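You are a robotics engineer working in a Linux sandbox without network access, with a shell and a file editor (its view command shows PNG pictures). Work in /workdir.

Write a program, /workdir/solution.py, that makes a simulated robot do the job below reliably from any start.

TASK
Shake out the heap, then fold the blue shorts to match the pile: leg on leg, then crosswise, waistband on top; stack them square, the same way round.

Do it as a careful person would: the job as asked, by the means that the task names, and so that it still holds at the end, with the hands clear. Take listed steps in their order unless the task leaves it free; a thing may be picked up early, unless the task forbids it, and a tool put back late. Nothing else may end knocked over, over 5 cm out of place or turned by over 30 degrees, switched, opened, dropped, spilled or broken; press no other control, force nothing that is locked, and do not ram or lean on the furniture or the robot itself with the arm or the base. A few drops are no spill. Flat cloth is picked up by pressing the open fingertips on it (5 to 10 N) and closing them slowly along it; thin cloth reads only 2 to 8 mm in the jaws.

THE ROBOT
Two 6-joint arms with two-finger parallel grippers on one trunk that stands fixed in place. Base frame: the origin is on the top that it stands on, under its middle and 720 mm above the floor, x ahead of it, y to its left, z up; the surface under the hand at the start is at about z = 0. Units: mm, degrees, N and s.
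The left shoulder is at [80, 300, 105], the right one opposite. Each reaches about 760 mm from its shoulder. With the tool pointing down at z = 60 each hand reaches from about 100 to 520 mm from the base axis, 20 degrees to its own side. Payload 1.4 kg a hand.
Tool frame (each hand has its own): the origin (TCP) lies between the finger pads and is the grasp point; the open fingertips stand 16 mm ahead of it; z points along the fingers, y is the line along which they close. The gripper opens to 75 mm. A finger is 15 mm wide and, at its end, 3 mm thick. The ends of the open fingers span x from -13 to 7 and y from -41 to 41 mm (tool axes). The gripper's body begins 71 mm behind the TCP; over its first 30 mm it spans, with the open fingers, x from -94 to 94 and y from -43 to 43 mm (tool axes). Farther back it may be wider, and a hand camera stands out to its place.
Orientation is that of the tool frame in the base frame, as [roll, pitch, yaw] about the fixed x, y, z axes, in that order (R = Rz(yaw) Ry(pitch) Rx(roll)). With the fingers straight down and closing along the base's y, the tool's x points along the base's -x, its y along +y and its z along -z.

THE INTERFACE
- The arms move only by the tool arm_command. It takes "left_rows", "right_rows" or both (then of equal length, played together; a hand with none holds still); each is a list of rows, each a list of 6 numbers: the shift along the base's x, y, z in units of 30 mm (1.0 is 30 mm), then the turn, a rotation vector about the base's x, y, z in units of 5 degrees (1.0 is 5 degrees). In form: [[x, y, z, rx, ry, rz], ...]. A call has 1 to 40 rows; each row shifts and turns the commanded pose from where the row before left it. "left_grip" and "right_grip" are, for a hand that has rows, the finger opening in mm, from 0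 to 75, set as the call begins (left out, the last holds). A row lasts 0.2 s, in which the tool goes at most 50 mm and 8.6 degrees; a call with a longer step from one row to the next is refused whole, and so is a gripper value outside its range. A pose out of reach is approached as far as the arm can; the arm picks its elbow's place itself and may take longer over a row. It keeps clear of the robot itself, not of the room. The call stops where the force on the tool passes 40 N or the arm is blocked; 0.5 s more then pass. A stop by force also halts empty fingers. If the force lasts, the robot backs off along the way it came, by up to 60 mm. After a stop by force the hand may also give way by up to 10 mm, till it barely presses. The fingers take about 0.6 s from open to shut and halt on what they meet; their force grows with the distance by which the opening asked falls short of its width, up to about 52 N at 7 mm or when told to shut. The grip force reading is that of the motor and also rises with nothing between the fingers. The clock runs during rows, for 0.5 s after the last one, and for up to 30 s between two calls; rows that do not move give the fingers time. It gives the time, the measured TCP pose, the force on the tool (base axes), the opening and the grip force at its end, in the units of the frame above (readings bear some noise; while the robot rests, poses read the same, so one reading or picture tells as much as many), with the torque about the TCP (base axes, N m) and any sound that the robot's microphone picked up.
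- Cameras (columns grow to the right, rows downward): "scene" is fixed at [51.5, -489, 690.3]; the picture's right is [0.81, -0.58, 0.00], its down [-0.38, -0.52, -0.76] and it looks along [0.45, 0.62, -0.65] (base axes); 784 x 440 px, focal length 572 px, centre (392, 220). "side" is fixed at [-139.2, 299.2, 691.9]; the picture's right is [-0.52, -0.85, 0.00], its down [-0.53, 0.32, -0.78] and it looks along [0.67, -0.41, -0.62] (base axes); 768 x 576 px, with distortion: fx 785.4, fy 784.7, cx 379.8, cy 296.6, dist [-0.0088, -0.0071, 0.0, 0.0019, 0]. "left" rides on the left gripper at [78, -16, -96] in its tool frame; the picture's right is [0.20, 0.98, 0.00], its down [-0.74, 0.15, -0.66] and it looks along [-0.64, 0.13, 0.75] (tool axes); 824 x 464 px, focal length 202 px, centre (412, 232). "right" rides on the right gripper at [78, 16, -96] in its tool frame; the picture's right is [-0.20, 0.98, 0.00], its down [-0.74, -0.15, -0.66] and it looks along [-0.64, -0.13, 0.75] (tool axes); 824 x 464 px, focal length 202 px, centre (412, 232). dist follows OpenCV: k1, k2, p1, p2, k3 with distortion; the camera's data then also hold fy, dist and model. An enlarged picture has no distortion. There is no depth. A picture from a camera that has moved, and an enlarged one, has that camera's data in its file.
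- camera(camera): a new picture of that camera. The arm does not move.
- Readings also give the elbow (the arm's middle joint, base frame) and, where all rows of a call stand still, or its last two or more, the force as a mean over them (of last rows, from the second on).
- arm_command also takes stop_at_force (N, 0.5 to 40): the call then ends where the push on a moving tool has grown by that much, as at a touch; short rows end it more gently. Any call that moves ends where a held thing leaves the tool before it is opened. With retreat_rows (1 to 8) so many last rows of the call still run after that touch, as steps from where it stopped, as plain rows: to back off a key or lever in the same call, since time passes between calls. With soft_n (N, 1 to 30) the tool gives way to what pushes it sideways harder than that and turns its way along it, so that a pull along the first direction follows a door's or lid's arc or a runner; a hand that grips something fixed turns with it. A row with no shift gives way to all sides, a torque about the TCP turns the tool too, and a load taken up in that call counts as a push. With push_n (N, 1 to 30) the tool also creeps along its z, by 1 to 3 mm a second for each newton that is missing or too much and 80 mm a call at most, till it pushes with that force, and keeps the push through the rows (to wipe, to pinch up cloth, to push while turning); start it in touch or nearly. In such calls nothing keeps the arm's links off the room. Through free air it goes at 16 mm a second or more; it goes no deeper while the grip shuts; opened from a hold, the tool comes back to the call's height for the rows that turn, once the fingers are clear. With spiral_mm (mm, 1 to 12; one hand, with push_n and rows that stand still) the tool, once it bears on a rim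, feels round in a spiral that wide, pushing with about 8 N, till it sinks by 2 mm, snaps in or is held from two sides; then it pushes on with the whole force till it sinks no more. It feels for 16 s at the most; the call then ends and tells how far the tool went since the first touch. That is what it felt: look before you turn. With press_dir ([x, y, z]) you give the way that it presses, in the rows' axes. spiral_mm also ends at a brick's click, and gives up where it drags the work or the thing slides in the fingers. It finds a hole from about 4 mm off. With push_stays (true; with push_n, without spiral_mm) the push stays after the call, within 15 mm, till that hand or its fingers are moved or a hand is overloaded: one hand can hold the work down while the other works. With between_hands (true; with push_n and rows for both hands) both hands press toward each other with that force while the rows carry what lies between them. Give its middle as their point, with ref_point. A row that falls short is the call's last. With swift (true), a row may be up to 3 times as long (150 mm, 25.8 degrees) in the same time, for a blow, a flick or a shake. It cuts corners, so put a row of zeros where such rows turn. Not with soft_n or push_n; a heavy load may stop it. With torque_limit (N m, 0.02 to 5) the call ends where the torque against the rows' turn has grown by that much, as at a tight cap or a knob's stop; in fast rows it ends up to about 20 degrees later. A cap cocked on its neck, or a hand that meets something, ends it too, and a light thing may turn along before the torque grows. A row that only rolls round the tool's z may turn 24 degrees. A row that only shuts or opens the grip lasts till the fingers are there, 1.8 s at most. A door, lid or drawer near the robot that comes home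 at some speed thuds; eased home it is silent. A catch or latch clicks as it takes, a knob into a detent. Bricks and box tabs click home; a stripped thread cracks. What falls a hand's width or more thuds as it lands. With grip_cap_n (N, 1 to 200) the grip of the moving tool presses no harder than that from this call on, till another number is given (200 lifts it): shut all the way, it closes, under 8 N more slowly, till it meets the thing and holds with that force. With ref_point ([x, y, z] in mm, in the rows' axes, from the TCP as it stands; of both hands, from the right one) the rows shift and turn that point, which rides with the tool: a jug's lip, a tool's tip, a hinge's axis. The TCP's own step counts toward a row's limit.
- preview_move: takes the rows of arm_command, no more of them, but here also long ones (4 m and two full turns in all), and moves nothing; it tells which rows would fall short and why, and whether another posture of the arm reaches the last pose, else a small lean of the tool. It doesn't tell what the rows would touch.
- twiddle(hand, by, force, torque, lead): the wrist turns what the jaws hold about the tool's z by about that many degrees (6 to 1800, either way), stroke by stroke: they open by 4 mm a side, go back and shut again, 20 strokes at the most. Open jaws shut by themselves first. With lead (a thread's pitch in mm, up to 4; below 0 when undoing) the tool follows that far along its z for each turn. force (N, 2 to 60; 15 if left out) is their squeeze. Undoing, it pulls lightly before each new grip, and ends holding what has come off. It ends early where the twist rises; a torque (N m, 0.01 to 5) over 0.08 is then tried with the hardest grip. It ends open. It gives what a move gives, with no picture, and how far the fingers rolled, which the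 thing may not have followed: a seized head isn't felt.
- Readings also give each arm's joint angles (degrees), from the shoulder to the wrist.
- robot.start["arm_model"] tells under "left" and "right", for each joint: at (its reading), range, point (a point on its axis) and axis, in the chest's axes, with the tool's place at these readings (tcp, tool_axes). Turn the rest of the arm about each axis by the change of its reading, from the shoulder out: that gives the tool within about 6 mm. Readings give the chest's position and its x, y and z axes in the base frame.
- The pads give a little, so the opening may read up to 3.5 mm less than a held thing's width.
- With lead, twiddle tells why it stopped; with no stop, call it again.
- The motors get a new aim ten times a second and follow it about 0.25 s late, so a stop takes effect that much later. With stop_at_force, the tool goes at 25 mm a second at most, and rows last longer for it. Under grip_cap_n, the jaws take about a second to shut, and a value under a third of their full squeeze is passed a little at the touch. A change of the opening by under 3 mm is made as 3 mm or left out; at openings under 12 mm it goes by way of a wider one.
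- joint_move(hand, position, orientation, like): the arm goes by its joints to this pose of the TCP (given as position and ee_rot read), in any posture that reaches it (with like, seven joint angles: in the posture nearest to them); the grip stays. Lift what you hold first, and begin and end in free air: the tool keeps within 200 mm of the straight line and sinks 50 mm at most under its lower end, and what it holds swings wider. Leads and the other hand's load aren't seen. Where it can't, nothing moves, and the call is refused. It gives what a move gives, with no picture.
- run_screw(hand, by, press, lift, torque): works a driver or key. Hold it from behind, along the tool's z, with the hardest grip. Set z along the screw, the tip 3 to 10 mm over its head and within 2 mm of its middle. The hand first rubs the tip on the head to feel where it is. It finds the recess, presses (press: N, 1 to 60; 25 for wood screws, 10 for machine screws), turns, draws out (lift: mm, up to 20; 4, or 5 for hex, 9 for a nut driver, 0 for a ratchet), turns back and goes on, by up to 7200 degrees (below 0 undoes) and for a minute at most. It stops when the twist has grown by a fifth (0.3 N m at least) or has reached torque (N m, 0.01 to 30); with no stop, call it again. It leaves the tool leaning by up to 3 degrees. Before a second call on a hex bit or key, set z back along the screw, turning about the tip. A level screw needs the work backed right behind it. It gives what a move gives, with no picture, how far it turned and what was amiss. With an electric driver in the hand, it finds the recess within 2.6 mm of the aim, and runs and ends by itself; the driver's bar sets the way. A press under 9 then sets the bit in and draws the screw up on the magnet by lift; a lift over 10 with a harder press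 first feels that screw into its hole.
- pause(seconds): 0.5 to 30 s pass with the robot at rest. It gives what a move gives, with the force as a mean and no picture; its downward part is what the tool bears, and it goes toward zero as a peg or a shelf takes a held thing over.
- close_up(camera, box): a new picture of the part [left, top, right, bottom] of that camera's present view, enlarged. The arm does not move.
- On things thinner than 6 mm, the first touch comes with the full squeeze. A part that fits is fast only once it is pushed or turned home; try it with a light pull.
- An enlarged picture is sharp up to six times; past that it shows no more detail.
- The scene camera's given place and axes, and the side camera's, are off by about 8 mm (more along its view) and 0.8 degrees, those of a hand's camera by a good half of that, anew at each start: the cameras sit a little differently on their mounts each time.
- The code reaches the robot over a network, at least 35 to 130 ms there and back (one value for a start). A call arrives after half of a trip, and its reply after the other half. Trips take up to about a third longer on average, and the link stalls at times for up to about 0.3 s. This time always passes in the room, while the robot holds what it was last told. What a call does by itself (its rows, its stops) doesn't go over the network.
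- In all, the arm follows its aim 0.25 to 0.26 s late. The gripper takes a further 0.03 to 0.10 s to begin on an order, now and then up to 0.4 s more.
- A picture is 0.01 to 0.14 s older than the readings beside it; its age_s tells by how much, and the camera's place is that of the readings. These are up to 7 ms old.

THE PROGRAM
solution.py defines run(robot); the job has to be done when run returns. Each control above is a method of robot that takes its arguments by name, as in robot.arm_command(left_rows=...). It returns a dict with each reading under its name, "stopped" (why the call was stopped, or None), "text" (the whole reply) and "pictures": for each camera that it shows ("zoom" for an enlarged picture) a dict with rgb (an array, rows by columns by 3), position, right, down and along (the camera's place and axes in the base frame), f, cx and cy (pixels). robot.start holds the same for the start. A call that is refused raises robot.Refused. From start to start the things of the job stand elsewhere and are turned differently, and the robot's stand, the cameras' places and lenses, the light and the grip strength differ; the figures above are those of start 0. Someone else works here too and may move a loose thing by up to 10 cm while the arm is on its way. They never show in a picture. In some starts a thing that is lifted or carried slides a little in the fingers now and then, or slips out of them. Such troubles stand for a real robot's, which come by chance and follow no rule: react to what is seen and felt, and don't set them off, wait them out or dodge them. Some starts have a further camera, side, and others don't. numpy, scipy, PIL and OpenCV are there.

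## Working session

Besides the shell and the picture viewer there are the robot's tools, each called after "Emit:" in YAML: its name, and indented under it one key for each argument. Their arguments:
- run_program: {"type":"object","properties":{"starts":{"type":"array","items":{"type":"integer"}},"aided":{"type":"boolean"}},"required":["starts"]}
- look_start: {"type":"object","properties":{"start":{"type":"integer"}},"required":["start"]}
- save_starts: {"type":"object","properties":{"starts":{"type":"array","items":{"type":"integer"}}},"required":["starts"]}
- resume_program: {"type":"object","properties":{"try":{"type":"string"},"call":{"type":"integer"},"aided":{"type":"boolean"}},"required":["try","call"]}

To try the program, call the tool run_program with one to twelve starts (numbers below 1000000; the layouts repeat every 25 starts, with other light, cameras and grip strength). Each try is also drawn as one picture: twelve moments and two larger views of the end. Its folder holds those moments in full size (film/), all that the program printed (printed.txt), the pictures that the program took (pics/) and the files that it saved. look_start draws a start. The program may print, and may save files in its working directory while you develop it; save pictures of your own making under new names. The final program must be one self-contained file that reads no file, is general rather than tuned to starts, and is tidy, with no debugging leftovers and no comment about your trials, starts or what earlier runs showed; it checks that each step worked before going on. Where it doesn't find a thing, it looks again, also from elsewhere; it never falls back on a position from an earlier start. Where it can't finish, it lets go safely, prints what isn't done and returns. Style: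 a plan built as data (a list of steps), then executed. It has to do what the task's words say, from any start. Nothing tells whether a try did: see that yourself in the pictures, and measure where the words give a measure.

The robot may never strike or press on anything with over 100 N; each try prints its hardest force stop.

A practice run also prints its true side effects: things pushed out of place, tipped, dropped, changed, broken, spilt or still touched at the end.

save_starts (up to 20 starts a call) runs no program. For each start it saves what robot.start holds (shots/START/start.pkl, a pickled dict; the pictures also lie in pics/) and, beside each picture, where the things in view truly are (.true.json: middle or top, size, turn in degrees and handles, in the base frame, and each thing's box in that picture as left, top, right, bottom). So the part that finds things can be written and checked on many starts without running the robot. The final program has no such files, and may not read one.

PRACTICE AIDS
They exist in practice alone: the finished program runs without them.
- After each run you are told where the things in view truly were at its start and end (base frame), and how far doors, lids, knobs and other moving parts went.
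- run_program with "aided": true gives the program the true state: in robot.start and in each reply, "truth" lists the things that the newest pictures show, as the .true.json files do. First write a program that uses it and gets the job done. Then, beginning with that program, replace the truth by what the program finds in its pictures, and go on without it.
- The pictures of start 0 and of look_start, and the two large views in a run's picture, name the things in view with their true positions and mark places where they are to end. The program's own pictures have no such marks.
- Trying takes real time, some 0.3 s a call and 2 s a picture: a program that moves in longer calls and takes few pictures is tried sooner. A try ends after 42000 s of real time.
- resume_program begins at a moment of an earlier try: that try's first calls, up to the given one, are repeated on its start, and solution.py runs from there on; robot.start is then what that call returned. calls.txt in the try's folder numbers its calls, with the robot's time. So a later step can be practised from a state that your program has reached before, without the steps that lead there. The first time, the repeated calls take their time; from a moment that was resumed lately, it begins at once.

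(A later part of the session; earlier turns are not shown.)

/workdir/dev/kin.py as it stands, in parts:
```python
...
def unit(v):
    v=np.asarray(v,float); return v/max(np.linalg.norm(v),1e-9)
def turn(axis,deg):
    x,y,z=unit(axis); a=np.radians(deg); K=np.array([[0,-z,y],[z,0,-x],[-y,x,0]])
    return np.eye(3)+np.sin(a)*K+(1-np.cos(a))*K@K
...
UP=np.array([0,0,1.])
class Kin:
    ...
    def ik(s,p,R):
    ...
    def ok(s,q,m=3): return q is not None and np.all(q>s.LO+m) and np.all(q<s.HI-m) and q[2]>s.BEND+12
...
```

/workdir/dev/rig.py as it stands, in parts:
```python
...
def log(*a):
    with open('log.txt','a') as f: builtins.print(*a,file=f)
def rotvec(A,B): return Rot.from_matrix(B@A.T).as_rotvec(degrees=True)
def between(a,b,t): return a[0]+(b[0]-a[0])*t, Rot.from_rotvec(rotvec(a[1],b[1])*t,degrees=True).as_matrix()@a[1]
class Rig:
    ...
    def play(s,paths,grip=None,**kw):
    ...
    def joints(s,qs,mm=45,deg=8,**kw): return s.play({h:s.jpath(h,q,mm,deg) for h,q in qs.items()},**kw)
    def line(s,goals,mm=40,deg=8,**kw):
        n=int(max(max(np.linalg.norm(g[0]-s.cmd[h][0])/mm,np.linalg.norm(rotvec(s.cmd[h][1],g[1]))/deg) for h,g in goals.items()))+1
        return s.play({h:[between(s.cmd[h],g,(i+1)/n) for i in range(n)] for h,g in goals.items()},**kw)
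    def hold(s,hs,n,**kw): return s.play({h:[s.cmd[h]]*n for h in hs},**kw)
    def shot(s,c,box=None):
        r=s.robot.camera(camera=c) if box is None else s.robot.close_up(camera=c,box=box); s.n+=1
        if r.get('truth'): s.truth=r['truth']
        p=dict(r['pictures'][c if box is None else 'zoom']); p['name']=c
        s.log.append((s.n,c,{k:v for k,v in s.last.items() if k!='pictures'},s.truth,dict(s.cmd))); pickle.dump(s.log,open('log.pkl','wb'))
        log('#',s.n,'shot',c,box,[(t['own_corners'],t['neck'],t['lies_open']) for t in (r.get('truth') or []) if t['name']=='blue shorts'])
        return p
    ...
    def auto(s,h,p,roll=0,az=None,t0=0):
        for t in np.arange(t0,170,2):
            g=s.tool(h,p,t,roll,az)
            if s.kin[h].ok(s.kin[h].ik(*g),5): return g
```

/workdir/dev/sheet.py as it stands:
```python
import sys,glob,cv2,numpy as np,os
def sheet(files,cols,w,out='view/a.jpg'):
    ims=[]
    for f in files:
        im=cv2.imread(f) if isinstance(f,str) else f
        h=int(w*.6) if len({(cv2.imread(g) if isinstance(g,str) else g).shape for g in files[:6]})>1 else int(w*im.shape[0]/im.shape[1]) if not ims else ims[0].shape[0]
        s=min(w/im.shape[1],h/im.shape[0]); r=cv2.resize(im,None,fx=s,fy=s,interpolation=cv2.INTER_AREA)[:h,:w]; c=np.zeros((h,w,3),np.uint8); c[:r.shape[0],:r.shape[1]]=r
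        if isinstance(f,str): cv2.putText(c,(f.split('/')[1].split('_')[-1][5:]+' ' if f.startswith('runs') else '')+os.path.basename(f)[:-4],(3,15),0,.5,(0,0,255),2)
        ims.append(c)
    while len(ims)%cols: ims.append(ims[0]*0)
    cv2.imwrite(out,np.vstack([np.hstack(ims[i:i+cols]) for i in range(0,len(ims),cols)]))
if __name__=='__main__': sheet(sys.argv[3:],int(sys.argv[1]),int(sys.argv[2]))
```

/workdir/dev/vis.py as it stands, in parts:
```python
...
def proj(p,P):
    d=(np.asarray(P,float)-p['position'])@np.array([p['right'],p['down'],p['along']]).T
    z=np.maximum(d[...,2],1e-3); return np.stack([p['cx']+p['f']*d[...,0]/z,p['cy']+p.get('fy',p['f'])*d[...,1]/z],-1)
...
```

View /workdir/view/a.jpg

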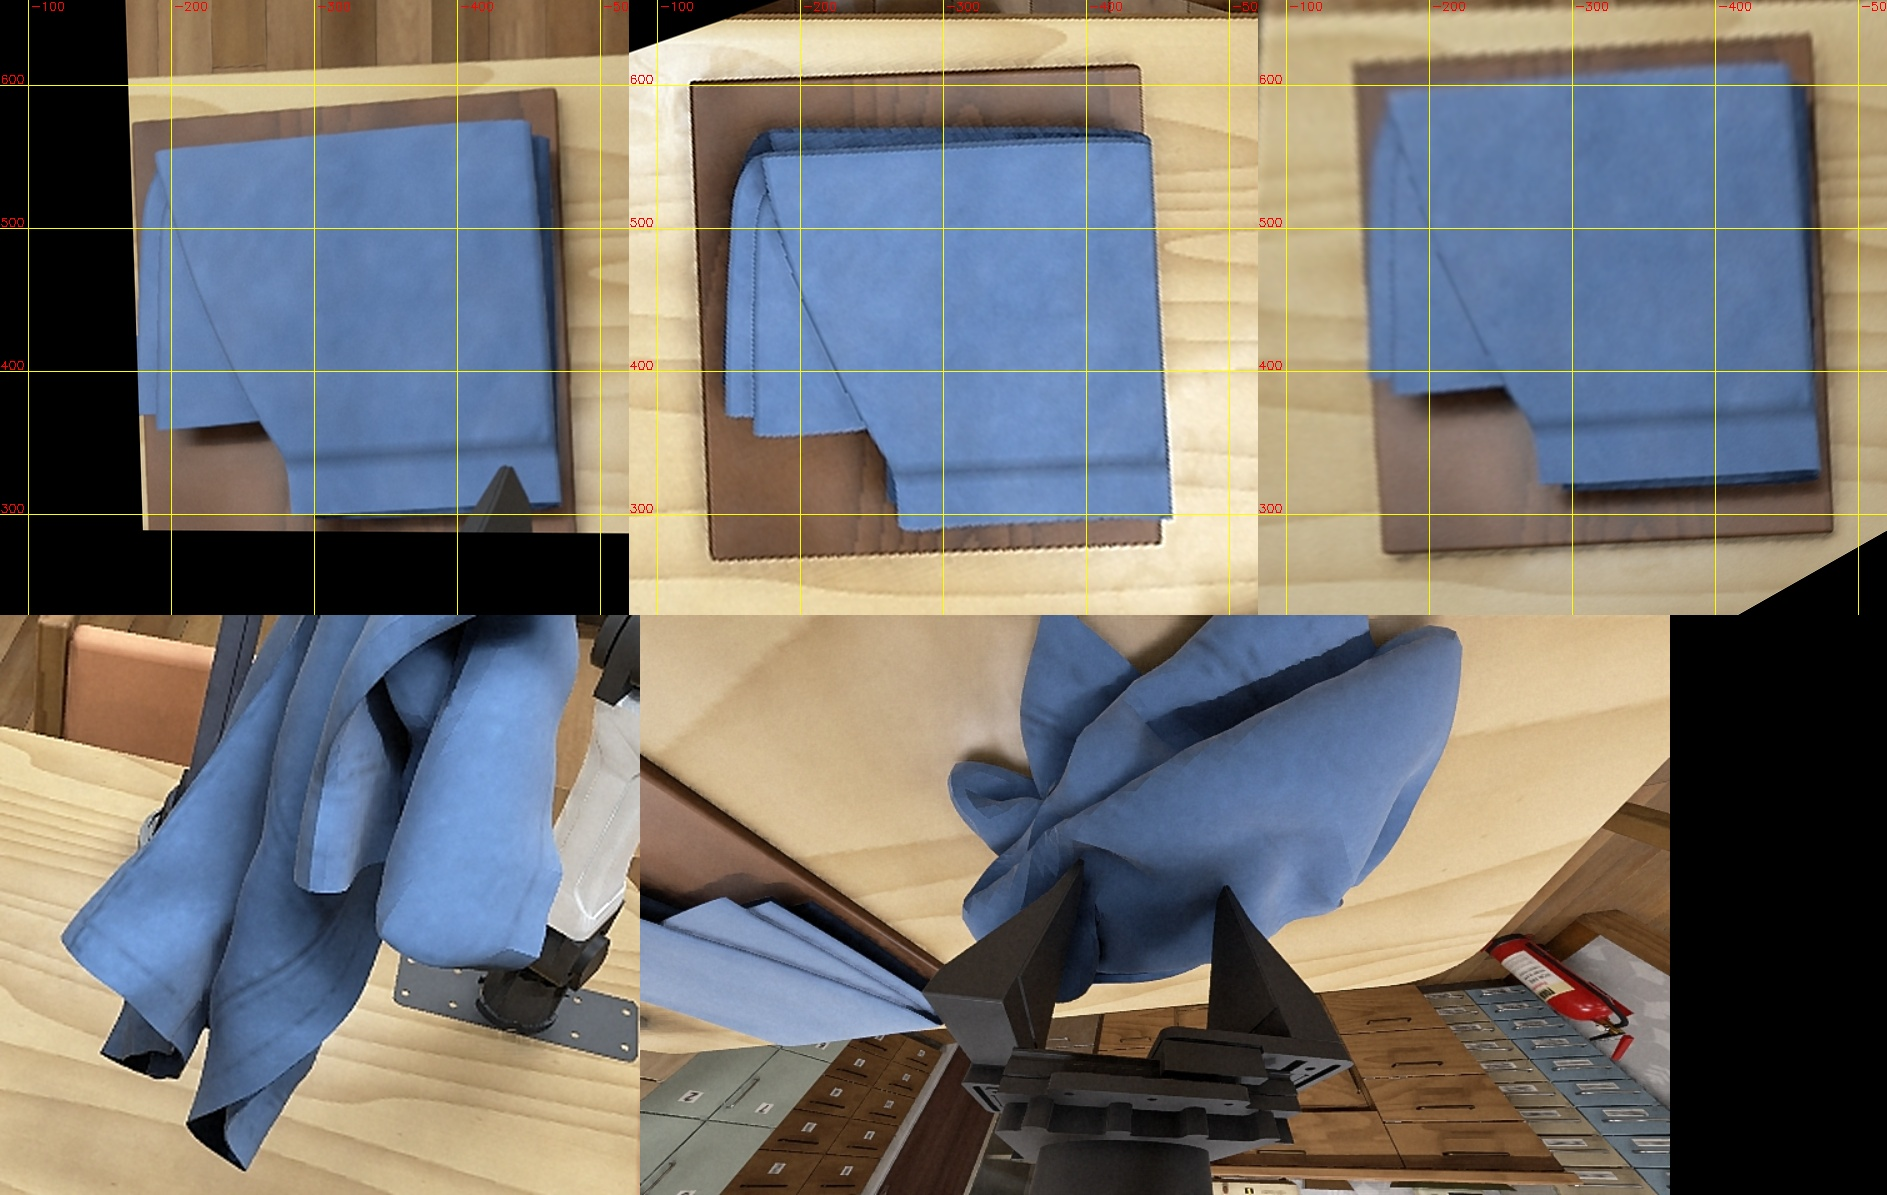

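```bash
cd /workdir; cat >> dev/rig.py <<'E'
    def orient(s,h,p,ang,maxtilt=38):
        """tool whose jaws close along the level direction ang, least leaning"""
        best=None; k=s.kin[h]
        c=sorted((abs(t)+1.5*abs(d),t,d) for t in range(-50,maxtilt+1,4) for d in range(-90,91,10))
        for cost,t,d in c:
            if best and cost>best[0]: break
            for sg in (90,-90):
                R=turn(UP,ang+d+sg)@turn([0,1,0],180-t); q=k.ik(p,R)
                if k.ok(q,5) and k.ok(k.ik(p+UP*50,R),2):
                    cc=cost+abs(q[5])*.1
                    if not best or cc<best[0]: best=(cc,R,t,d)
        log('orient',h,p,ang,best and best[2:]); return best[1]
    def pinch(s,spots,opening=60,force=6,cap=None):
        G={}
        for h,(p,ang) in spots.items():
            p=np.array([p[0],p[1],16.]); R=s.orient(h,p,ang); G[h]=(np.array([p[0],p[1],0])-R[:,2]*16,R)
        assert s.joints({h:s.kin[h].ik(g[0]+UP*50,g[1]) for h,g in G.items()},grip=opening)
        s.line({h:(g[0]+UP*0,g[1]) for h,g in G.items()},mm=20)
        s.hold(G,5,push_n=force,press_dir=[0,0,-1])
        s.hold(G,5,push_n=force,press_dir=[0,0,-1],grip=0,**({'grip_cap_n':cap} if cap else {}))
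        if cap: s.hold(G,1,grip=0,grip_cap_n=200)
        for h in G: s.shot(h)
        s.line({h:(g[0]+UP*50,g[1]) for h,g in G.items()},mm=25)
    def goto(s,goals,**kw): return s.joints({h:s.kin[h].ik(*g) for h,g in goals.items()},**kw)
    def carry(s,ways,az,roll,mm=40,t0=0,**kw):
        """ways: hand -> points; positions in straight legs, lean chosen per row"""
        paths={h:[] for h in ways}; cur={h:s.cmd[h] for h in ways}
        for j in range(len(next(iter(ways.values())))):
            n=int(max(np.linalg.norm(np.array(ways[h][j])-cur[h][0]) for h in ways)/mm)+1; st={h:cur[h][0] for h in ways}
            for i in range(n):
                g={h:s.auto(h,st[h]+(np.array(ways[h][j])-st[h])*(i+1)/n,roll[h],az[h],t0) for h in ways}
                m=int(max(np.linalg.norm(rotvec(cur[h][1],g[h][1])) for h in ways)/(25 if kw.get('swift') else 8.4))+1
                for h in ways: paths[h]+=[between(cur[h],g[h],(a+1)/m) for a in range(m)]
                cur=g
        return s.play(paths,**kw)
    def shorts(s): return [t for t in s.truth if t['name']=='blue shorts'][0]
E
cat > solution.py <<'E'
import sys,os; sys.path.insert(0,'/workdir/dev')
from rig import *
STARTS=[25,33,12,16,20,30,14,15,3,5,9,10]
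def run(robot):
    v=STARTS.index(int(os.getcwd().split('start')[-1]))
    r=Rig(robot); sh=r.shorts(); oc=np.array(sh['own_corners'])
    F=dict(mm=110,deg=20,swift=True)
    r.joints({'left':[0,0,75,80,0,0],'right':[0,0,75,80,0,0]},**F)
    r.joints({'left':[26,5,61,82,54,-93],'right':[-26,5,61,82,-54,93]},**F)
    import vis
    def zoom(h,P,half):
        p=r.shot(h); u,w=vis.proj(p,P); u=np.clip(u,half,824-half); w=np.clip(w,half*.563,464-half*.563)
        r.shot(h,[int(u-half),int(w-half*.563),int(u+half),int(w+half*.563)])
    zoom('right',sh['centre'],90)
    c=np.array(sh['centre']); d=unit((c-oc[3])*[1,1,0]); ang=np.degrees(np.arctan2(d[1],d[0]))
    opening=[70,45][v%2]; da=[0,90][v//2%2]; force,cap=[(6,None),(6,7),(3,None)][v//4]
    log('variant',opening,da,force,cap)
    p=oc[3]+d*(20 if da==0 else 30)
    r.joints({'left':r.kin['left'].ik(*r.auto('left',[p[0],p[1],200])),'right':[-10,-11,80,60,-65,-10]},**F)
    r.pinch({'left':(p,ang+da)},opening,force,cap)
    roll=r.kin['left'].ik(*r.cmd['left'])[5]
    r.carry({'left':[[p[0],p[1],200],[400,200,730]]},{'left':None},{'left':roll},mm=70,swift=True)
    g=r.cmd['left']; dz=np.array([-25,0,-70.])
    r.play({'left':[(g[0]+dz*k,g[1]) for k in [1,1,0,0,1,1,0,0,1,1,0,0]]},swift=True)
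    zoom('right',[400,200,380],300); r.shot('scene')
    r.goto({'left':r.auto('left',[470,330,690],[90,0,-90][v%3])},**F)
    zoom('right',[470,330,380],300); r.shot('scene')
    r.carry({'left':[[330,170,300],[190,20,80],[130,-60,40]]},{'left':None},{'left':[90,0,-90][v%3]},mm=60,swift=True)
    r.hold(['left'],2,grip=75)
    r.line({'left':(r.cmd['left'][0]+UP*70,r.cmd['left'][1])})
    r.joints({'left':[25,-22,56,83,25,106],'right':[-26,5,61,82,-54,93]},**F)
    zoom('left',[330,150,0],200); zoom('right',[330,150,0],170); r.shot('scene')
    r.hold(['left'],5); r.hold(['left'],5)
E
```

```text
(no output)
```

Emit:
run_program:
  starts: [25,33,12,16,20,30,14,15,3,5,9,10]
  aided: true

```text
start 25: the program ran to its end; ended at 34 s after 31 calls; force stops 0; side effects: none; picture: runs/006_start25/film.png
truly, at the start (base frame, mm): blue shorts middle [412.0, 127.0, 34.0], its own corners (two of the hem, then the upper outer ends) [[454.0, 108.0, 1.0], [472.0, 237.0, 1.0], [370.0, 257.0, 5.0], [314.0, 117.0, 2.0]], the middle of its top edge [407.0, 205.0, 1.0], 18% lying open; folded shorts middle [438.0, -299.0, 34.0], turned 93.0 degrees; folded shorts middle [457.0, -297.0, 18.0], turned 91.0 degrees; clothes board middle [443.0, -302.0, 5.0], turned 92.0 degrees
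truly, at the end (base frame, mm): blue shorts middle [409.0, 126.0, 28.0], its own corners (two of the hem, then the upper outer ends) [[454.0, 108.0, 1.0], [465.0, 245.0, 1.0], [364.0, 262.0, 7.0], [315.0, 118.0, 2.0]], the middle of its top edge [407.0, 210.0, 2.0], 18% lying open; folded shorts middle [438.0, -299.0, 34.0], turned 93.0 degrees; folded shorts middle [457.0, -297.0, 18.0], turned 91.0 degrees; clothes board middle [443.0, -302.0, 5.0], turned 92.0 degrees

start 33: the program ran to its end; ended at 34 s after 31 calls; force stops 0; side effects: none; picture: runs/006_start33/film.png
truly, at the start (base frame, mm): blue shorts middle [417.0, 89.0, 34.0], its own corners (two of the hem, then the upper outer ends) [[463.0, 81.0, 1.0], [446.0, 210.0, 1.0], [342.0, 202.0, 5.0], [325.0, 53.0, 2.0]], the middle of its top edge [391.0, 163.0, 1.0], 18% lying open; folded shorts middle [443.0, -360.0, 34.0], turned 95.0 degrees; folded shorts middle [462.0, -360.0, 18.0], turned 93.0 degrees; clothes board middle [448.0, -363.0, 5.0], turned 94.0 degrees
truly, at the end (base frame, mm): blue shorts middle [414.0, 88.0, 29.0], its own corners (two of the hem, then the upper outer ends) [[463.0, 81.0, 1.0], [443.0, 213.0, 1.0], [340.0, 208.0, 6.0], [325.0, 54.0, 2.0]], the middle of its top edge [391.0, 166.0, 1.0], 18% lying open; folded shorts middle [443.0, -360.0, 34.0], turned 95.0 degrees; folded shorts middle [462.0, -360.0, 18.0], turned 93.0 degrees; clothes board middle [448.0, -363.0, 5.0], turned 94.0 degrees

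start 12: the program ran to its end; ended at 36 s after 31 calls; force stops 0; side effects: none; picture: runs/006_start12/film.png
truly, at the start (base frame, mm): blue shorts middle [421.0, 96.0, 34.0], its own corners (two of the hem, then the upper outer ends) [[467.0, 92.0, 1.0], [442.0, 219.0, 1.0], [338.0, 205.0, 5.0], [332.0, 55.0, 2.0]], the middle of its top edge [391.0, 168.0, 1.0], 18% lying open; folded shorts middle [447.0, -342.0, 34.0], turned 94.0 degrees; folded shorts middle [465.0, -340.0, 18.0], turned 91.0 degrees; clothes board middle [451.0, -345.0, 5.0], turned 92.0 degrees
truly, at the end (base frame, mm): blue shorts middle [216.0, 35.0, 27.0], its own corners (two of the hem, then the upper outer ends) [[379.0, 240.0, 15.0], [197.0, 133.0, 1.0], [116.0, 86.0, 4.0], [116.0, -40.0, 2.0]], the middle of its top edge [155.0, 64.0, 3.0], 22% lying open; folded shorts middle [447.0, -342.0, 34.0], turned 94.0 degrees; folded shorts middle [465.0, -340.0, 18.0], turned 91.0 degrees; clothes board middle [451.0, -345.0, 5.0], turned 92.0 degrees

start 16: the program ran to its end; ended at 32 s after 31 calls; force stops 0; side effects: guest short pants is still touched; picture: runs/006_start16/film.png
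truly, at the start (base frame, mm): blue shorts middle [384.0, 216.0, 34.0], its own corners (two of the hem, then the upper outer ends) [[428.0, 201.0, 1.0], [433.0, 331.0, 1.0], [329.0, 340.0, 5.0], [288.0, 196.0, 2.0]], the middle of its top edge [371.0, 293.0, 1.0], 18% lying open; folded shorts middle [394.0, -256.0, 34.0], turned 95.0 degrees; folded shorts middle [413.0, -255.0, 18.0], turned 92.0 degrees; clothes board middle [399.0, -259.0, 5.0], turned 93.0 degrees; clay pot middle [400.0, -730.0, 43.0], turned 90.0 degrees
truly, at the end (base frame, mm): blue shorts middle [171.0, 49.0, 24.0], its own corners (two of the hem, then the upper outer ends) [[186.0, 155.0, 2.0], [146.0, -44.0, 1.0], [240.0, -38.0, 29.0], [302.0, 134.0, 39.0]], the middle of its top edge [214.0, -19.0, 7.0], 23% lying open; folded shorts middle [394.0, -256.0, 34.0], turned 95.0 degrees; folded shorts middle [413.0, -255.0, 18.0], turned 92.0 degrees; clothes board middle [399.0, -259.0, 5.0], turned 93.0 degrees

start 20: the program ran to its end; ended at 38 s after 32 calls; force stops 0; side effects: none; picture: runs/006_start20/film.png
truly, at the start (base frame, mm): blue shorts middle [472.0, 200.0, 34.0], its own corners (two of the hem, then the upper outer ends) [[517.0, 189.0, 1.0], [510.0, 319.0, 1.0], [406.0, 319.0, 5.0], [378.0, 172.0, 2.0]], the middle of its top edge [452.0, 276.0, 1.0], 18% lying open; folded shorts middle [394.0, -249.0, 34.0], turned 89.0 degrees; folded shorts middle [414.0, -249.0, 18.0], turned 87.0 degrees; clothes board middle [398.0, -253.0, 5.0], turned 88.0 degrees; clay pot middle [400.0, -730.0, 43.0], turned 90.0 degrees
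truly, at the end (base frame, mm): blue shorts middle [468.0, 198.0, 28.0], its own corners (two of the hem, then the upper outer ends) [[517.0, 189.0, 1.0], [502.0, 326.0, 1.0], [399.0, 325.0, 7.0], [378.0, 172.0, 2.0]], the middle of its top edge [451.0, 280.0, 2.0], 18% lying open; folded shorts middle [394.0, -249.0, 34.0], turned 89.0 degrees; folded shorts middle [414.0, -249.0, 18.0], turned 87.0 degrees; clothes board middle [398.0, -253.0, 5.0], turned 88.0 degrees

start 30: the program ran to its end; ended at 37 s after 32 calls; force stops 0; side effects: none; picture: runs/006_start30/film.png
truly, at the start (base frame, mm): blue shorts middle [441.0, 187.0, 34.0], its own corners (two of the hem, then the upper outer ends) [[485.0, 170.0, 1.0], [494.0, 299.0, 1.0], [391.0, 313.0, 5.0], [344.0, 171.0, 2.0]], the middle of its top edge [432.0, 264.0, 1.0], 18% lying open; folded shorts middle [404.0, -276.0, 34.0], turned 93.0 degrees; folded shorts middle [423.0, -274.0, 18.0], turned 90.0 degrees; clothes board middle [408.0, -280.0, 5.0], turned 92.0 degrees; clay pot middle [400.0, -730.0, 43.0], turned 90.0 degrees
truly, at the end (base frame, mm): blue shorts middle [316.0, 136.0, 22.0], its own corners (two of the hem, then the upper outer ends) [[442.0, 386.0, 14.0], [295.0, 215.0, 1.0], [175.0, 28.0, 2.0], [343.0, 11.0, 2.0]], the middle of its top edge [272.0, 119.0, 2.0], 37% lying open; folded shorts middle [404.0, -276.0, 34.0], turned 93.0 degrees; folded shorts middle [423.0, -274.0, 18.0], turned 90.0 degrees; clothes board middle [408.0, -280.0, 5.0], turned 92.0 degrees

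start 14: the program ran to its end; ended at 39 s after 32 calls; force stops 0; side effects: guest short pants is still touched; picture: runs/006_start14/film.png
truly, at the start (base frame, mm): blue shorts middle [396.0, 134.0, 34.0], its own corners (two of the hem, then the upper outer ends) [[442.0, 141.0, 1.0], [385.0, 258.0, 1.0], [289.0, 218.0, 5.0], [320.0, 72.0, 2.0]], the middle of its top edge [348.0, 196.0, 1.0], 18% lying open; folded shorts middle [346.0, -314.0, 34.0], turned 92.0 degrees; folded shorts middle [365.0, -311.0, 18.0], turned 89.0 degrees; clothes board middle [350.0, -318.0, 5.0], turned 90.0 degrees
truly, at the end (base frame, mm): blue shorts middle [120.0, -24.0, 24.0], its own corners (two of the hem, then the upper outer ends) [[103.0, 29.0, 1.0], [120.0, -176.0, 1.0], [202.0, -112.0, 2.0], [205.0, 29.0, 59.0]], the middle of its top edge [171.0, -91.0, 12.0], 25% lying open; folded shorts middle [346.0, -314.0, 34.0], turned 92.0 degrees; folded shorts middle [365.0, -311.0, 18.0], turned 89.0 degrees; clothes board middle [350.0, -318.0, 5.0], turned 90.0 degrees

start 15: the program ran to its end; ended at 38 s after 32 calls; force stops 0; side effects: none; picture: runs/006_start15/film.png
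truly, at the start (base frame, mm): blue shorts middle [388.0, 185.0, 34.0], its own corners (two of the hem, then the upper outer ends) [[435.0, 182.0, 1.0], [406.0, 309.0, 1.0], [304.0, 292.0, 5.0], [300.0, 142.0, 2.0]], the middle of its top edge [357.0, 257.0, 1.0], 18% lying open; folded shorts middle [334.0, -343.0, 34.0], turned 92.0 degrees; folded shorts middle [354.0, -340.0, 18.0], turned 89.0 degrees; clothes board middle [339.0, -347.0, 5.0], turned 90.0 degrees
truly, at the end (base frame, mm): blue shorts middle [259.0, -11.0, 21.0], its own corners (two of the hem, then the upper outer ends) [[423.0, 192.0, 16.0], [300.0, 37.0, 53.0], [223.0, 44.0, 25.0], [292.0, 109.0, 4.0]], the middle of its top edge [240.0, 21.0, 17.0], 29% lying open; folded shorts middle [334.0, -343.0, 34.0], turned 92.0 degrees; folded shorts middle [354.0, -340.0, 18.0], turned 89.0 degrees; clothes board middle [339.0, -347.0, 5.0], turned 90.0 degrees

start 3: the program ran to its end; ended at 36 s after 31 calls; force stops 0; side effects: none; picture: runs/006_start3/film.png
truly, at the start (base frame, mm): blue shorts middle [431.0, 189.0, 34.0], its own corners (two of the hem, then the upper outer ends) [[478.0, 188.0, 1.0], [443.0, 313.0, 1.0], [342.0, 291.0, 5.0], [345.0, 141.0, 2.0]], the middle of its top edge [396.0, 259.0, 1.0], 18% lying open; folded shorts middle [391.0, -302.0, 34.0], turned 87.0 degrees; folded shorts middle [411.0, -306.0, 18.0], turned 84.0 degrees; clothes board middle [395.0, -306.0, 5.0], turned 85.0 degrees; clay pot middle [400.0, -730.0, 43.0], turned 90.0 degrees
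truly, at the end (base frame, mm): blue shorts middle [427.0, 186.0, 28.0], its own corners (two of the hem, then the upper outer ends) [[478.0, 187.0, 1.0], [434.0, 319.0, 1.0], [334.0, 297.0, 7.0], [346.0, 142.0, 2.0]], the middle of its top edge [394.0, 263.0, 2.0], 18% lying open; folded shorts middle [391.0, -302.0, 34.0], turned 87.0 degrees; folded shorts middle [411.0, -306.0, 18.0], turned 84.0 degrees; clothes board middle [395.0, -306.0, 5.0], turned 85.0 degrees

start 5: the program ran to its end; ended at 36 s after 31 calls; force stops 0; side effects: none; picture: runs/006_start5/film.png
truly, at the start (base frame, mm): blue shorts middle [441.0, 187.0, 34.0], its own corners (two of the hem, then the upper outer ends) [[485.0, 170.0, 1.0], [494.0, 299.0, 1.0], [391.0, 313.0, 5.0], [344.0, 171.0, 2.0]], the middle of its top edge [432.0, 264.0, 1.0], 18% lying open; folded shorts middle [404.0, -276.0, 34.0], turned 93.0 degrees; folded shorts middle [423.0, -274.0, 18.0], turned 90.0 degrees; clothes board middle [408.0, -280.0, 5.0], turned 92.0 degrees; clay pot middle [400.0, -730.0, 43.0], turned 90.0 degrees
truly, at the end (base frame, mm): blue shorts middle [438.0, 186.0, 29.0], its own corners (two of the hem, then the upper outer ends) [[485.0, 170.0, 1.0], [489.0, 306.0, 1.0], [387.0, 319.0, 7.0], [345.0, 171.0, 2.0]], the middle of its top edge [432.0, 268.0, 2.0], 18% lying open; folded shorts middle [404.0, -276.0, 34.0], turned 93.0 degrees; folded shorts middle [423.0, -274.0, 18.0], turned 90.0 degrees; clothes board middle [408.0, -280.0, 5.0], turned 92.0 degrees

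start 9: the program ran to its end; ended at 35 s after 31 calls; force stops 0; side effects: none; picture: runs/006_start9/film.png
truly, at the start (base frame, mm): blue shorts middle [402.0, 141.0, 34.0], its own corners (two of the hem, then the upper outer ends) [[440.0, 114.0, 1.0], [484.0, 236.0, 1.0], [388.0, 277.0, 5.0], [305.0, 152.0, 2.0]], the middle of its top edge [414.0, 219.0, 1.0], 18% lying open; folded shorts middle [449.0, -299.0, 34.0], turned 91.0 degrees; folded shorts middle [469.0, -296.0, 18.0], turned 88.0 degrees; clothes board middle [453.0, -303.0, 5.0], turned 90.0 degrees
truly, at the end (base frame, mm): blue shorts middle [204.0, -37.0, 26.0], its own corners (two of the hem, then the upper outer ends) [[391.0, 118.0, 13.0], [320.0, -3.0, 21.0], [257.0, 18.0, 30.0], [174.0, 76.0, 14.0]], the middle of its top edge [238.0, -16.0, 31.0], 23% lying open; folded shorts middle [449.0, -299.0, 34.0], turned 91.0 degrees; folded shorts middle [469.0, -296.0, 18.0], turned 88.0 degrees; clothes board middle [453.0, -303.0, 5.0], turned 90.0 degrees

start 10: the program ran to its end; ended at 39 s after 31 calls; force stops 0; side effects: none; picture: runs/006_start10/film.png
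truly, at the start (base frame, mm): blue shorts middle [437.0, 148.0, 34.0], its own corners (two of the hem, then the upper outer ends) [[476.0, 123.0, 1.0], [512.0, 248.0, 1.0], [414.0, 283.0, 5.0], [339.0, 153.0, 2.0]], the middle of its top edge [443.0, 226.0, 1.0], 18% lying open; folded shorts middle [450.0, -295.0, 34.0], turned 93.0 degrees; folded shorts middle [469.0, -293.0, 18.0], turned 90.0 degrees; clothes board middle [454.0, -298.0, 5.0], turned 92.0 degrees
truly, at the end (base frame, mm): blue shorts middle [269.0, 118.0, 21.0], its own corners (two of the hem, then the upper outer ends) [[307.0, 236.0, 2.0], [202.0, 139.0, 2.0], [293.0, 196.0, 27.0], [442.0, 142.0, 1.0]], the middle of its top edge [299.0, 116.0, 8.0], 28% lying open; folded shorts middle [450.0, -295.0, 34.0], turned 93.0 degrees; folded shorts middle [469.0, -293.0, 18.0], turned 90.0 degrees; clothes board middle [454.0, -298.0, 5.0], turned 92.0 degrees
```

```bash
cd /workdir; for d in runs/006*; do echo $d $(stat -c %y $d/solution.py | cut -c12-19) $(stat -c %y $d/log.txt | cut -c12-19) $(grep real= $d/log.txt | tail -1 | cut -c1-30); done; cat runs/006_start25/log.txt | cut -c1-170 | grep -v "shot right"
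```

```text
runs/006_start10 06:08:33 06:23:21 #31 t=39.1 real=887 {} grip No
runs/006_start12 06:08:39 06:23:58 #31 t=36.3 real=917 {} grip No
runs/006_start14 06:09:26 06:27:17 #32 t=39.4 real=1069 {} grip N
runs/006_start15 06:08:39 06:23:04 #32 t=37.6 real=863 {} grip No
runs/006_start16 06:08:39 06:22:31 #31 t=31.7 real=830 {} grip No
runs/006_start20 06:08:39 06:18:45 #32 t=38.1 real=605 {} grip No
runs/006_start25 06:09:33 06:17:17 #31 t=34.3 real=462 {} grip No
runs/006_start3 06:09:33 06:16:36 #31 t=35.6 real=421 {} grip No
runs/006_start30 06:09:34 06:21:46 #32 t=37.5 real=731 {} grip No
runs/006_start33 06:09:34 06:16:10 #31 t=34.1 real=395 {} grip No
runs/006_start5 06:08:39 06:16:49 #31 t=35.9 real=488 {} grip No
runs/006_start9 06:09:34 06:24:20 #31 t=35.0 real=885 {} grip No
#1 t=1.0 real=3 {'swift': True} grip None  []
     left cmd [362.8 300.  254.1] err [ 1.5 -4.2  9.7] [-0.8 -2.8 -0.1] F [-3.6, -0.1, 0.6] w 75.0 0.1
     right cmd [ 362.8 -300.   254.1] err [-3.8  3.9 15.3] [ 0.8 -2.5  0.1] F [-2.7, 0.9, 2.8] w 75.0 0.1
#2 t=3.1 real=10 {'swift': True} grip None  []
     left cmd [414.8 294.7 408.2] err [ 0.4 -0.2 -6.3] [ 3.4 -1.2 -0.5] F [-0.2, -1.1, -2.0] w 75.0 0.2
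     right cmd [ 414.8 -294.7  408.2] err [-3.2 -1.3 -5.9] [-3.6 -1.1  0.4] F [-1.2, 0.7, -1.7] w 75.0 0.1
variant 70 0 6 None
#5 t=5.4 real=19 {'swift': True} grip None  []
     left cmd [333.9 119.  200. ] err [-5.6 -4.3  7. ] [-3.1  1.2  3.1] F [0.2, 0.2, -0.1] w 75.0 0.1
     right cmd [ 348.6 -201.2  379.2] err [ 0.6 -2.9 -0.9] [ 0.3  2.5 -1.7] F [0.5, -0.6, 1.2] w 75.0 0.0
orient left [333.9 119.   16. ] 5.826342029555775 (-2, 0)
#6 t=7.4 real=43 {} grip 70  []
     left cmd [334.  118.5  66. ] err [-3.5  2.4  8.6] [-0.7  0.1  2.9] F [0.5, 0.2, 1.3] w 70.0 0.0
#7 t=8.5 real=97 {} grip None  []
     left cmd [334.  118.5  16. ] err [ 0.5  3.3 22. ] [-0.1 -0.9  1.1] F [-1.8, 0.6, 7.4] w 69.8 0.0
#8 t=10.1 real=168 {'push_n': 6, 'press_dir': [0, 0, -1]} grip None  []
     left cmd [334.  118.5  16. ] err [ 0.6  3.4 21.9] [ 0.  -1.   1.1] F [-2.5, 0.8, 8.7] w 69.8 0.0
#9 t=14.0 real=332 {'push_n': 6, 'press_dir': [0, 0, -1]} grip 0  []
     left cmd [334.  118.5  16. ] err [3.3 2.  5.9] [-0.  -1.6  1.1] F [-0.1, -0.5, 7.0] w 0.0 40.2
# 10 shot left None [([[454.0, 108.0, 1.0], [465.0, 245.0, 2.0], [363.0, 262.0, 8.0], [315.0, 118.0, 2.0]], [406.0, 210.0, 2.0], 0.18)]
#11 t=15.2 real=373 {} grip None  []
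     left cmd [334.  118.5  66. ] err [  1.7   3.1 -23.7] [1.  0.  1.1] F [0.4, 0.2, -0.3] w 0.0 40.5
#12 t=18.0 real=402 {'swift': True} grip None  []
     left cmd [400. 200. 730.] err [ 11.4  -9.9 -30.5] [ 0.3  3.6 -0.5] F [-1.2, -0.1, -1.7] w 0.0 39.9
#13 t=21.0 real=411 {'swift': True} grip None  []
     left cmd [400. 200. 730.] err [-8.8  3.3 -8.8] [-1.  -2.   0.5] F [-1.1, 0.4, -1.9] w 0.0 39.7
# 16 shot scene None [([[454.0, 108.0, 1.0], [465.0, 245.0, 1.0], [364.0, 262.0, 7.0], [315.0, 118.0, 2.0]], [407.0, 210.0, 2.0], 0.18)]
#17 t=22.6 real=419 {'swift': True} grip None  []
     left cmd [470. 330. 690.] err [  1.5  -4.4 -13.4] [-2.1 -0.8 -1.8] F [-1.0, -1.1, -2.5] w 0.0 40.4
# 20 shot scene None [([[454.0, 108.0, 1.0], [465.0, 245.0, 1.0], [364.0, 262.0, 7.0], [315.0, 118.0, 2.0]], [407.0, 210.0, 2.0], 0.18)]
#21 t=26.7 real=434 {'swift': True} grip None  []
     left cmd [130. -60.  40.] err [  0.8   7.3 -13.5] [ 0.8 -0.3  1.2] F [-0.3, 1.7, -1.7] w 0.0 40.0
#22 t=28.0 real=438 {} grip 75  []
     left cmd [130. -60.  40.] err [  0.    3.8 -12.2] [ 0.3 -0.4  0.7] F [-0.9, 2.2, -0.3] w 75.0 0.0
#23 t=29.0 real=441 {} grip None  []
     left cmd [130. -60. 110.] err [  1.7  -8.1 -26.7] [-0.3 -0.4  0.7] F [0.7, -0.1, -0.3] w 75.0 0.1
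#24 t=30.9 real=447 {'swift': True} grip None  []
     left cmd [281.9 368.2 487.2] err [  2.9  10.2 -14.4] [ 0.3 -0.7  2.7] F [-1.1, -0.4, -1.1] w 75.0 0.0
     right cmd [ 414.8 -294.7  408.2] err [-2.5  4.   1.2] [-2.5 -4.3  3.1] F [-1.5, 1.3, -2.9] w 75.0 0.0
# 25 shot left None [([[454.0, 108.0, 1.0], [465.0, 245.0, 1.0], [364.0, 262.0, 7.0], [315.0, 118.0, 2.0]], [407.0, 210.0, 2.0], 0.18)]
# 26 shot left [0, 106, 400, 332] [([[454.0, 108.0, 1.0], [465.0, 245.0, 1.0], [364.0, 262.0, 7.0], [315.0, 118.0, 2.0]], [407.0, 210.0, 2.0], 0.18)]
# 29 shot scene None [([[454.0, 108.0, 1.0], [465.0, 245.0, 1.0], [364.0, 262.0, 7.0], [315.0, 118.0, 2.0]], [407.0, 210.0, 2.0], 0.18)]
#30 t=32.8 real=457 {} grip None  []
     left cmd [281.9 368.2 487.2] err [  3.2   4.6 -15.1] [ 0.1 -0.7  0.5] F [0.4, -1.6, -1.1] w 75.0 0.0
#31 t=34.3 real=462 {} grip None  []
     left cmd [281.9 368.2 487.2] err [  3.2   4.7 -15.1] [ 0.2 -0.7  0.5] F [0.5, -0.6, -1.0] w 75.0 0.1
```

```bash
cd /workdir; ls runs/006_start12/pics/*.png | xargs -n1 basename | tr '\n' ' '; for s in 25 33 12 16 20 30 14 15 3 5 9 10; do d=runs/006_start$s; echo $s $(grep variant $d/log.txt) $(grep -A1 -E "^#(9|11|12|13|17) t" $d/log.txt | grep -o "w [0-9.]*" | tr '\n' ' ') $(grep "shot scene" $d/log.txt | head -1 | cut -c22- | sed 's/\.0//g'); done; python3 dev/sheet.py 3 640 $(for s in 25 12 16 20 14 9; do ls runs/006_start$s/pics/*zoom.png | head -1; done) $(for s in 12 16 30 14 15 9; do ls runs/006_start$s/pics/*zoom.png | sed -n 4p; done)
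```

```text
000_left.png 000_right.png 000_scene.png 000_side.png 003_right.png 004_zoom.png 012_left.png 017_right.png 018_zoom.png 019_scene.png 021_right.png 022_zoom.png 023_scene.png 029_left.png 030_zoom.png 031_right.png 032_zoom.png 033_scene.png 25 variant 70 0 6 None w 0.0 w 0.0 w 0.0 w 0.0 w 0.0 [([[454, 108, 1], [465, 245, 1], [364, 262, 7], [315, 118, 2]], [407, 210, 2], 0.18)]
33 variant 45 0 6 None w 0.0 w 0.0 w 0.0 w 0.0 w 0.0 [([[463, 81, 1], [443, 213, 1], [340, 208, 6], [325, 54, 2]], [391, 166, 1], 0.18)]
12 variant 70 90 6 None w 13.2 w 12.0 w 10.0 w 9.6 w 8.6 [([[515, 238, 421], [397, 227, 550], [466, 182, 620], [477, 120, 687]], [450, 213, 647], 0.1)]
16 variant 45 90 6 None w 3.1 w 2.9 w 2.6 w 1 w 1 w 2.6 w 4 w 4 w 2.2 [([[560, 197, 383], [384, 233, 547], [411, 184, 601], [407, 231, 497]], [419, 209, 629], 0.12)]
20 variant 70 0 6 7 w 0.0 w 0.0 w 0.0 [([[517, 189, 1], [502, 326, 1], [399, 325, 7], [378, 172, 2]], [451, 280, 2], 0.18)]
30 variant 45 0 6 7 w 2.2 w 1.9 w 2.4 [([[520, 114, 197], [454, 261, 299], [469, 236, 579], [367, 228, 437]], [438, 252, 385], 0.13)]
14 variant 70 90 6 7 w 42.5 w 11.8 w 10.0 [([[489, 245, 401], [416, 230, 535], [478, 193, 626], [469, 135, 675]], [455, 224, 642], 09)]
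15 variant 45 90 6 7 w 25.5 w 4.2 w 3.1 [([[459, 285, 344], [364, 227, 548], [399, 172, 615], [426, 204, 491]], [405, 205, 631], 0.12)]
3 variant 70 0 3 None w 0.0 w 0.0 w 0.0 w 0.0 w 0.0 [([[478, 187, 1], [434, 319, 1], [334, 297, 7], [346, 142, 2]], [394, 263, 2], 0.18)]
5 variant 45 0 3 None w 0.0 w 0.0 w 0.0 w 0.0 w 0.0 [([[485, 170, 1], [489, 306, 1], [387, 319, 7], [345, 171, 2]], [432, 268, 2], 0.18)]
9 variant 70 90 3 None w 9.9 w 9.2 w 8.3 w 8.1 w 8.1 [([[506, 117, 478], [383, 252, 571], [455, 247, 640], [456, 162, 645]], [448, 258, 681], 0.11)]
10 variant 45 90 3 None w 6.2 w 2.2 w 2.0 w 2.0 w 1.7 [([[414, 255, 349], [365, 246, 551], [379, 233, 503], [468, 143, 383]], [340, 115, 495], 0.11)]
```

View /workdir/view/a.jpg

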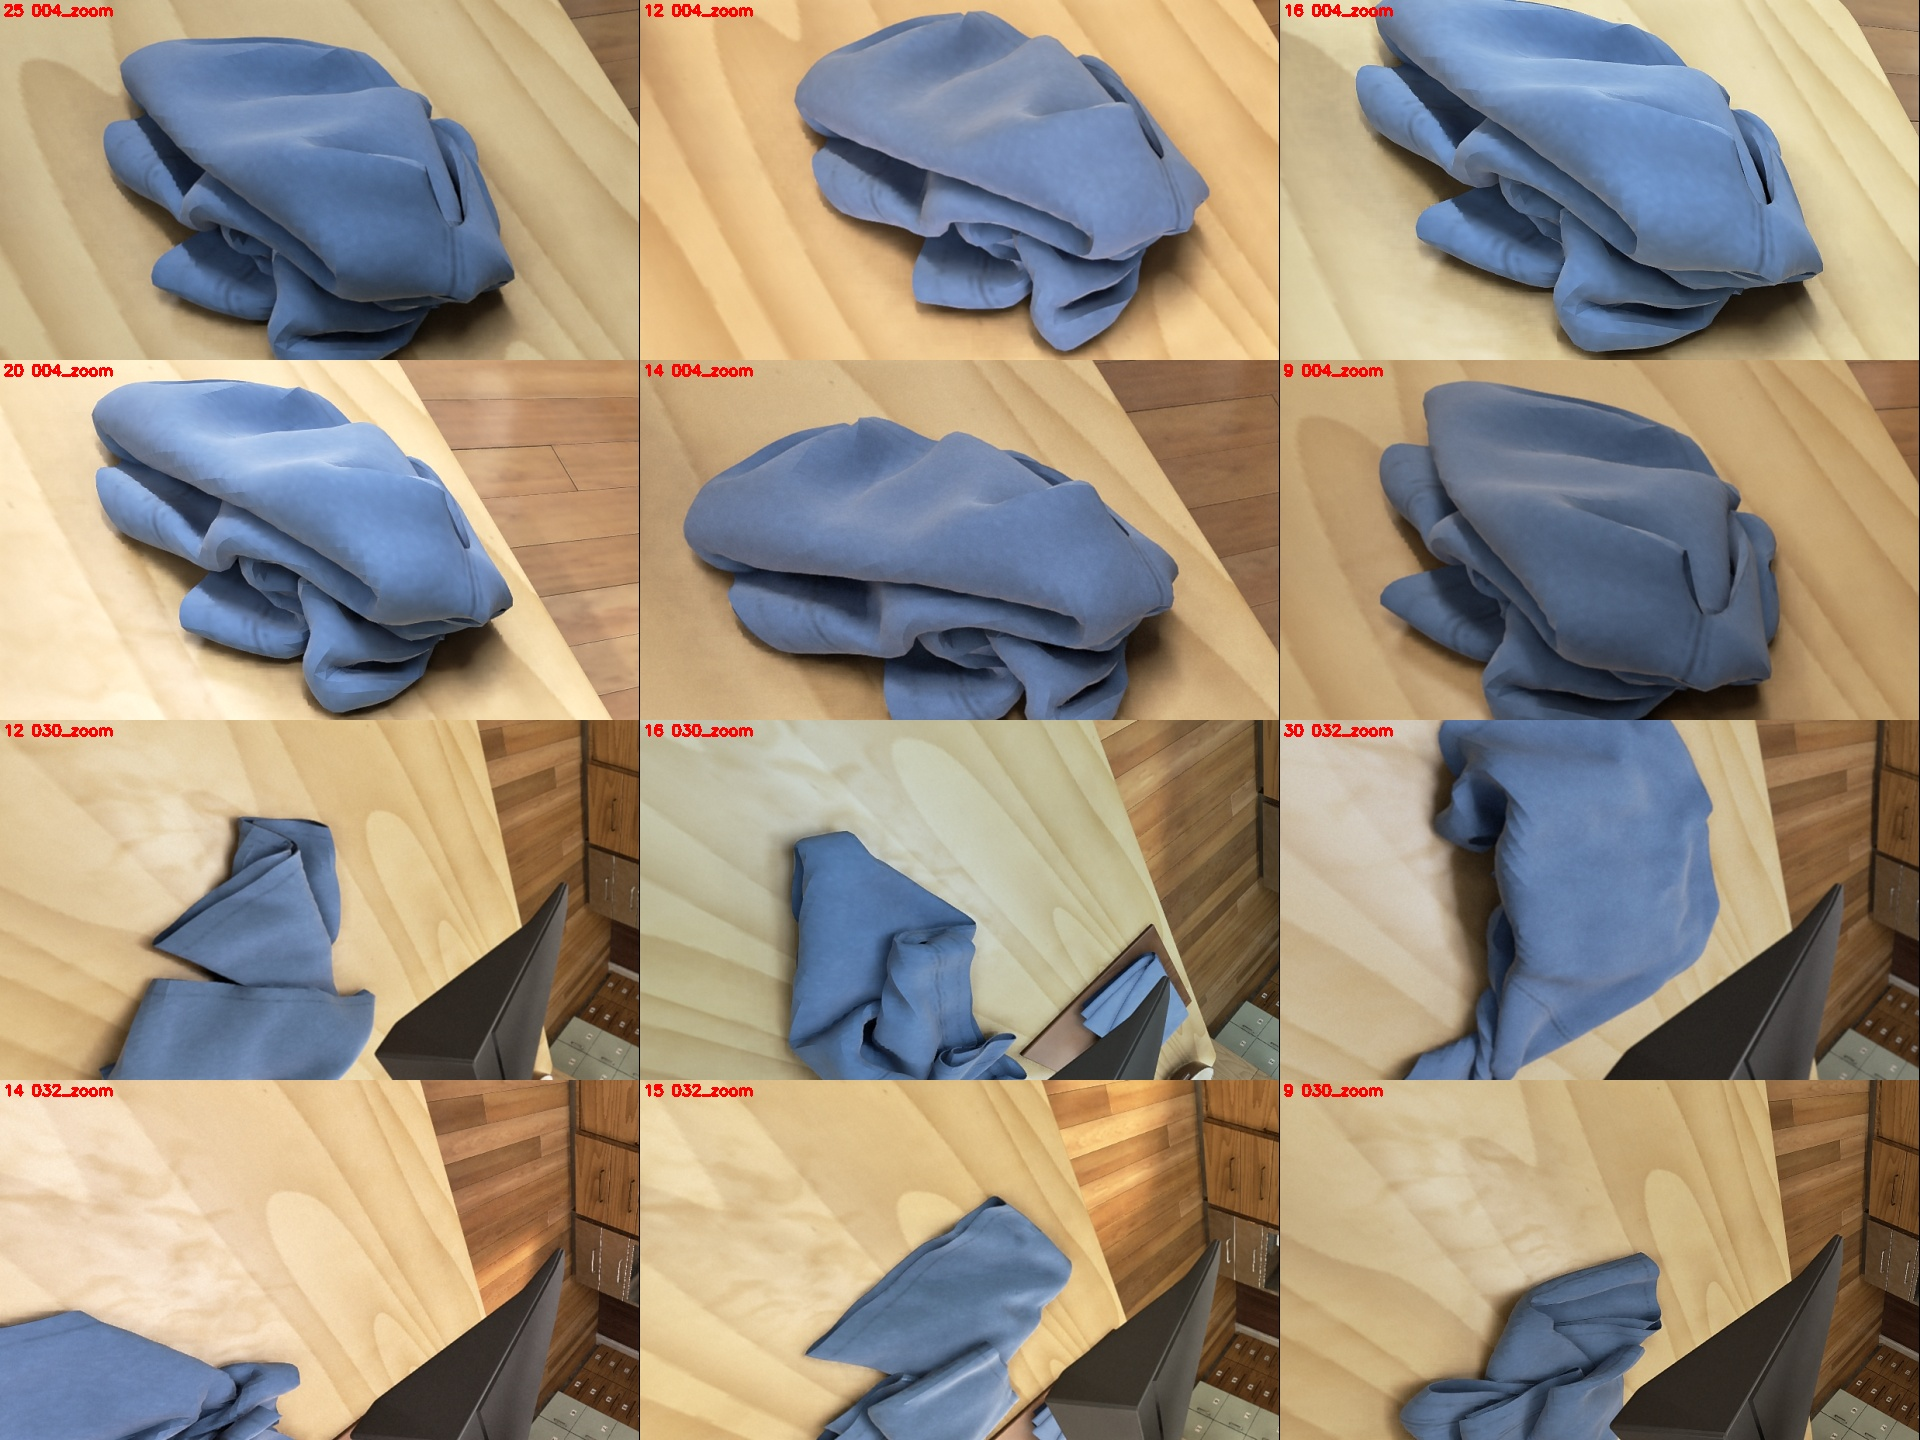

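```bash
cd /workdir; python3 dev/sheet.py 3 640 $(for s in 12 30 15; do ls runs/006_start$s/pics/*zoom.png | sed -n 2p; done) $(for s in 12 30 15; do ls runs/006_start$s/pics/*zoom.png | sed -n 3p; done) $(for s in 12 30 15; do ls runs/006_start$s/pics/*zoom.png | sed -n 5p; done)  $(for s in 12 16 25; do ls runs/006_start$s/pics/*left.png | sed -n 2p; done)
```

```text
(no output)
```

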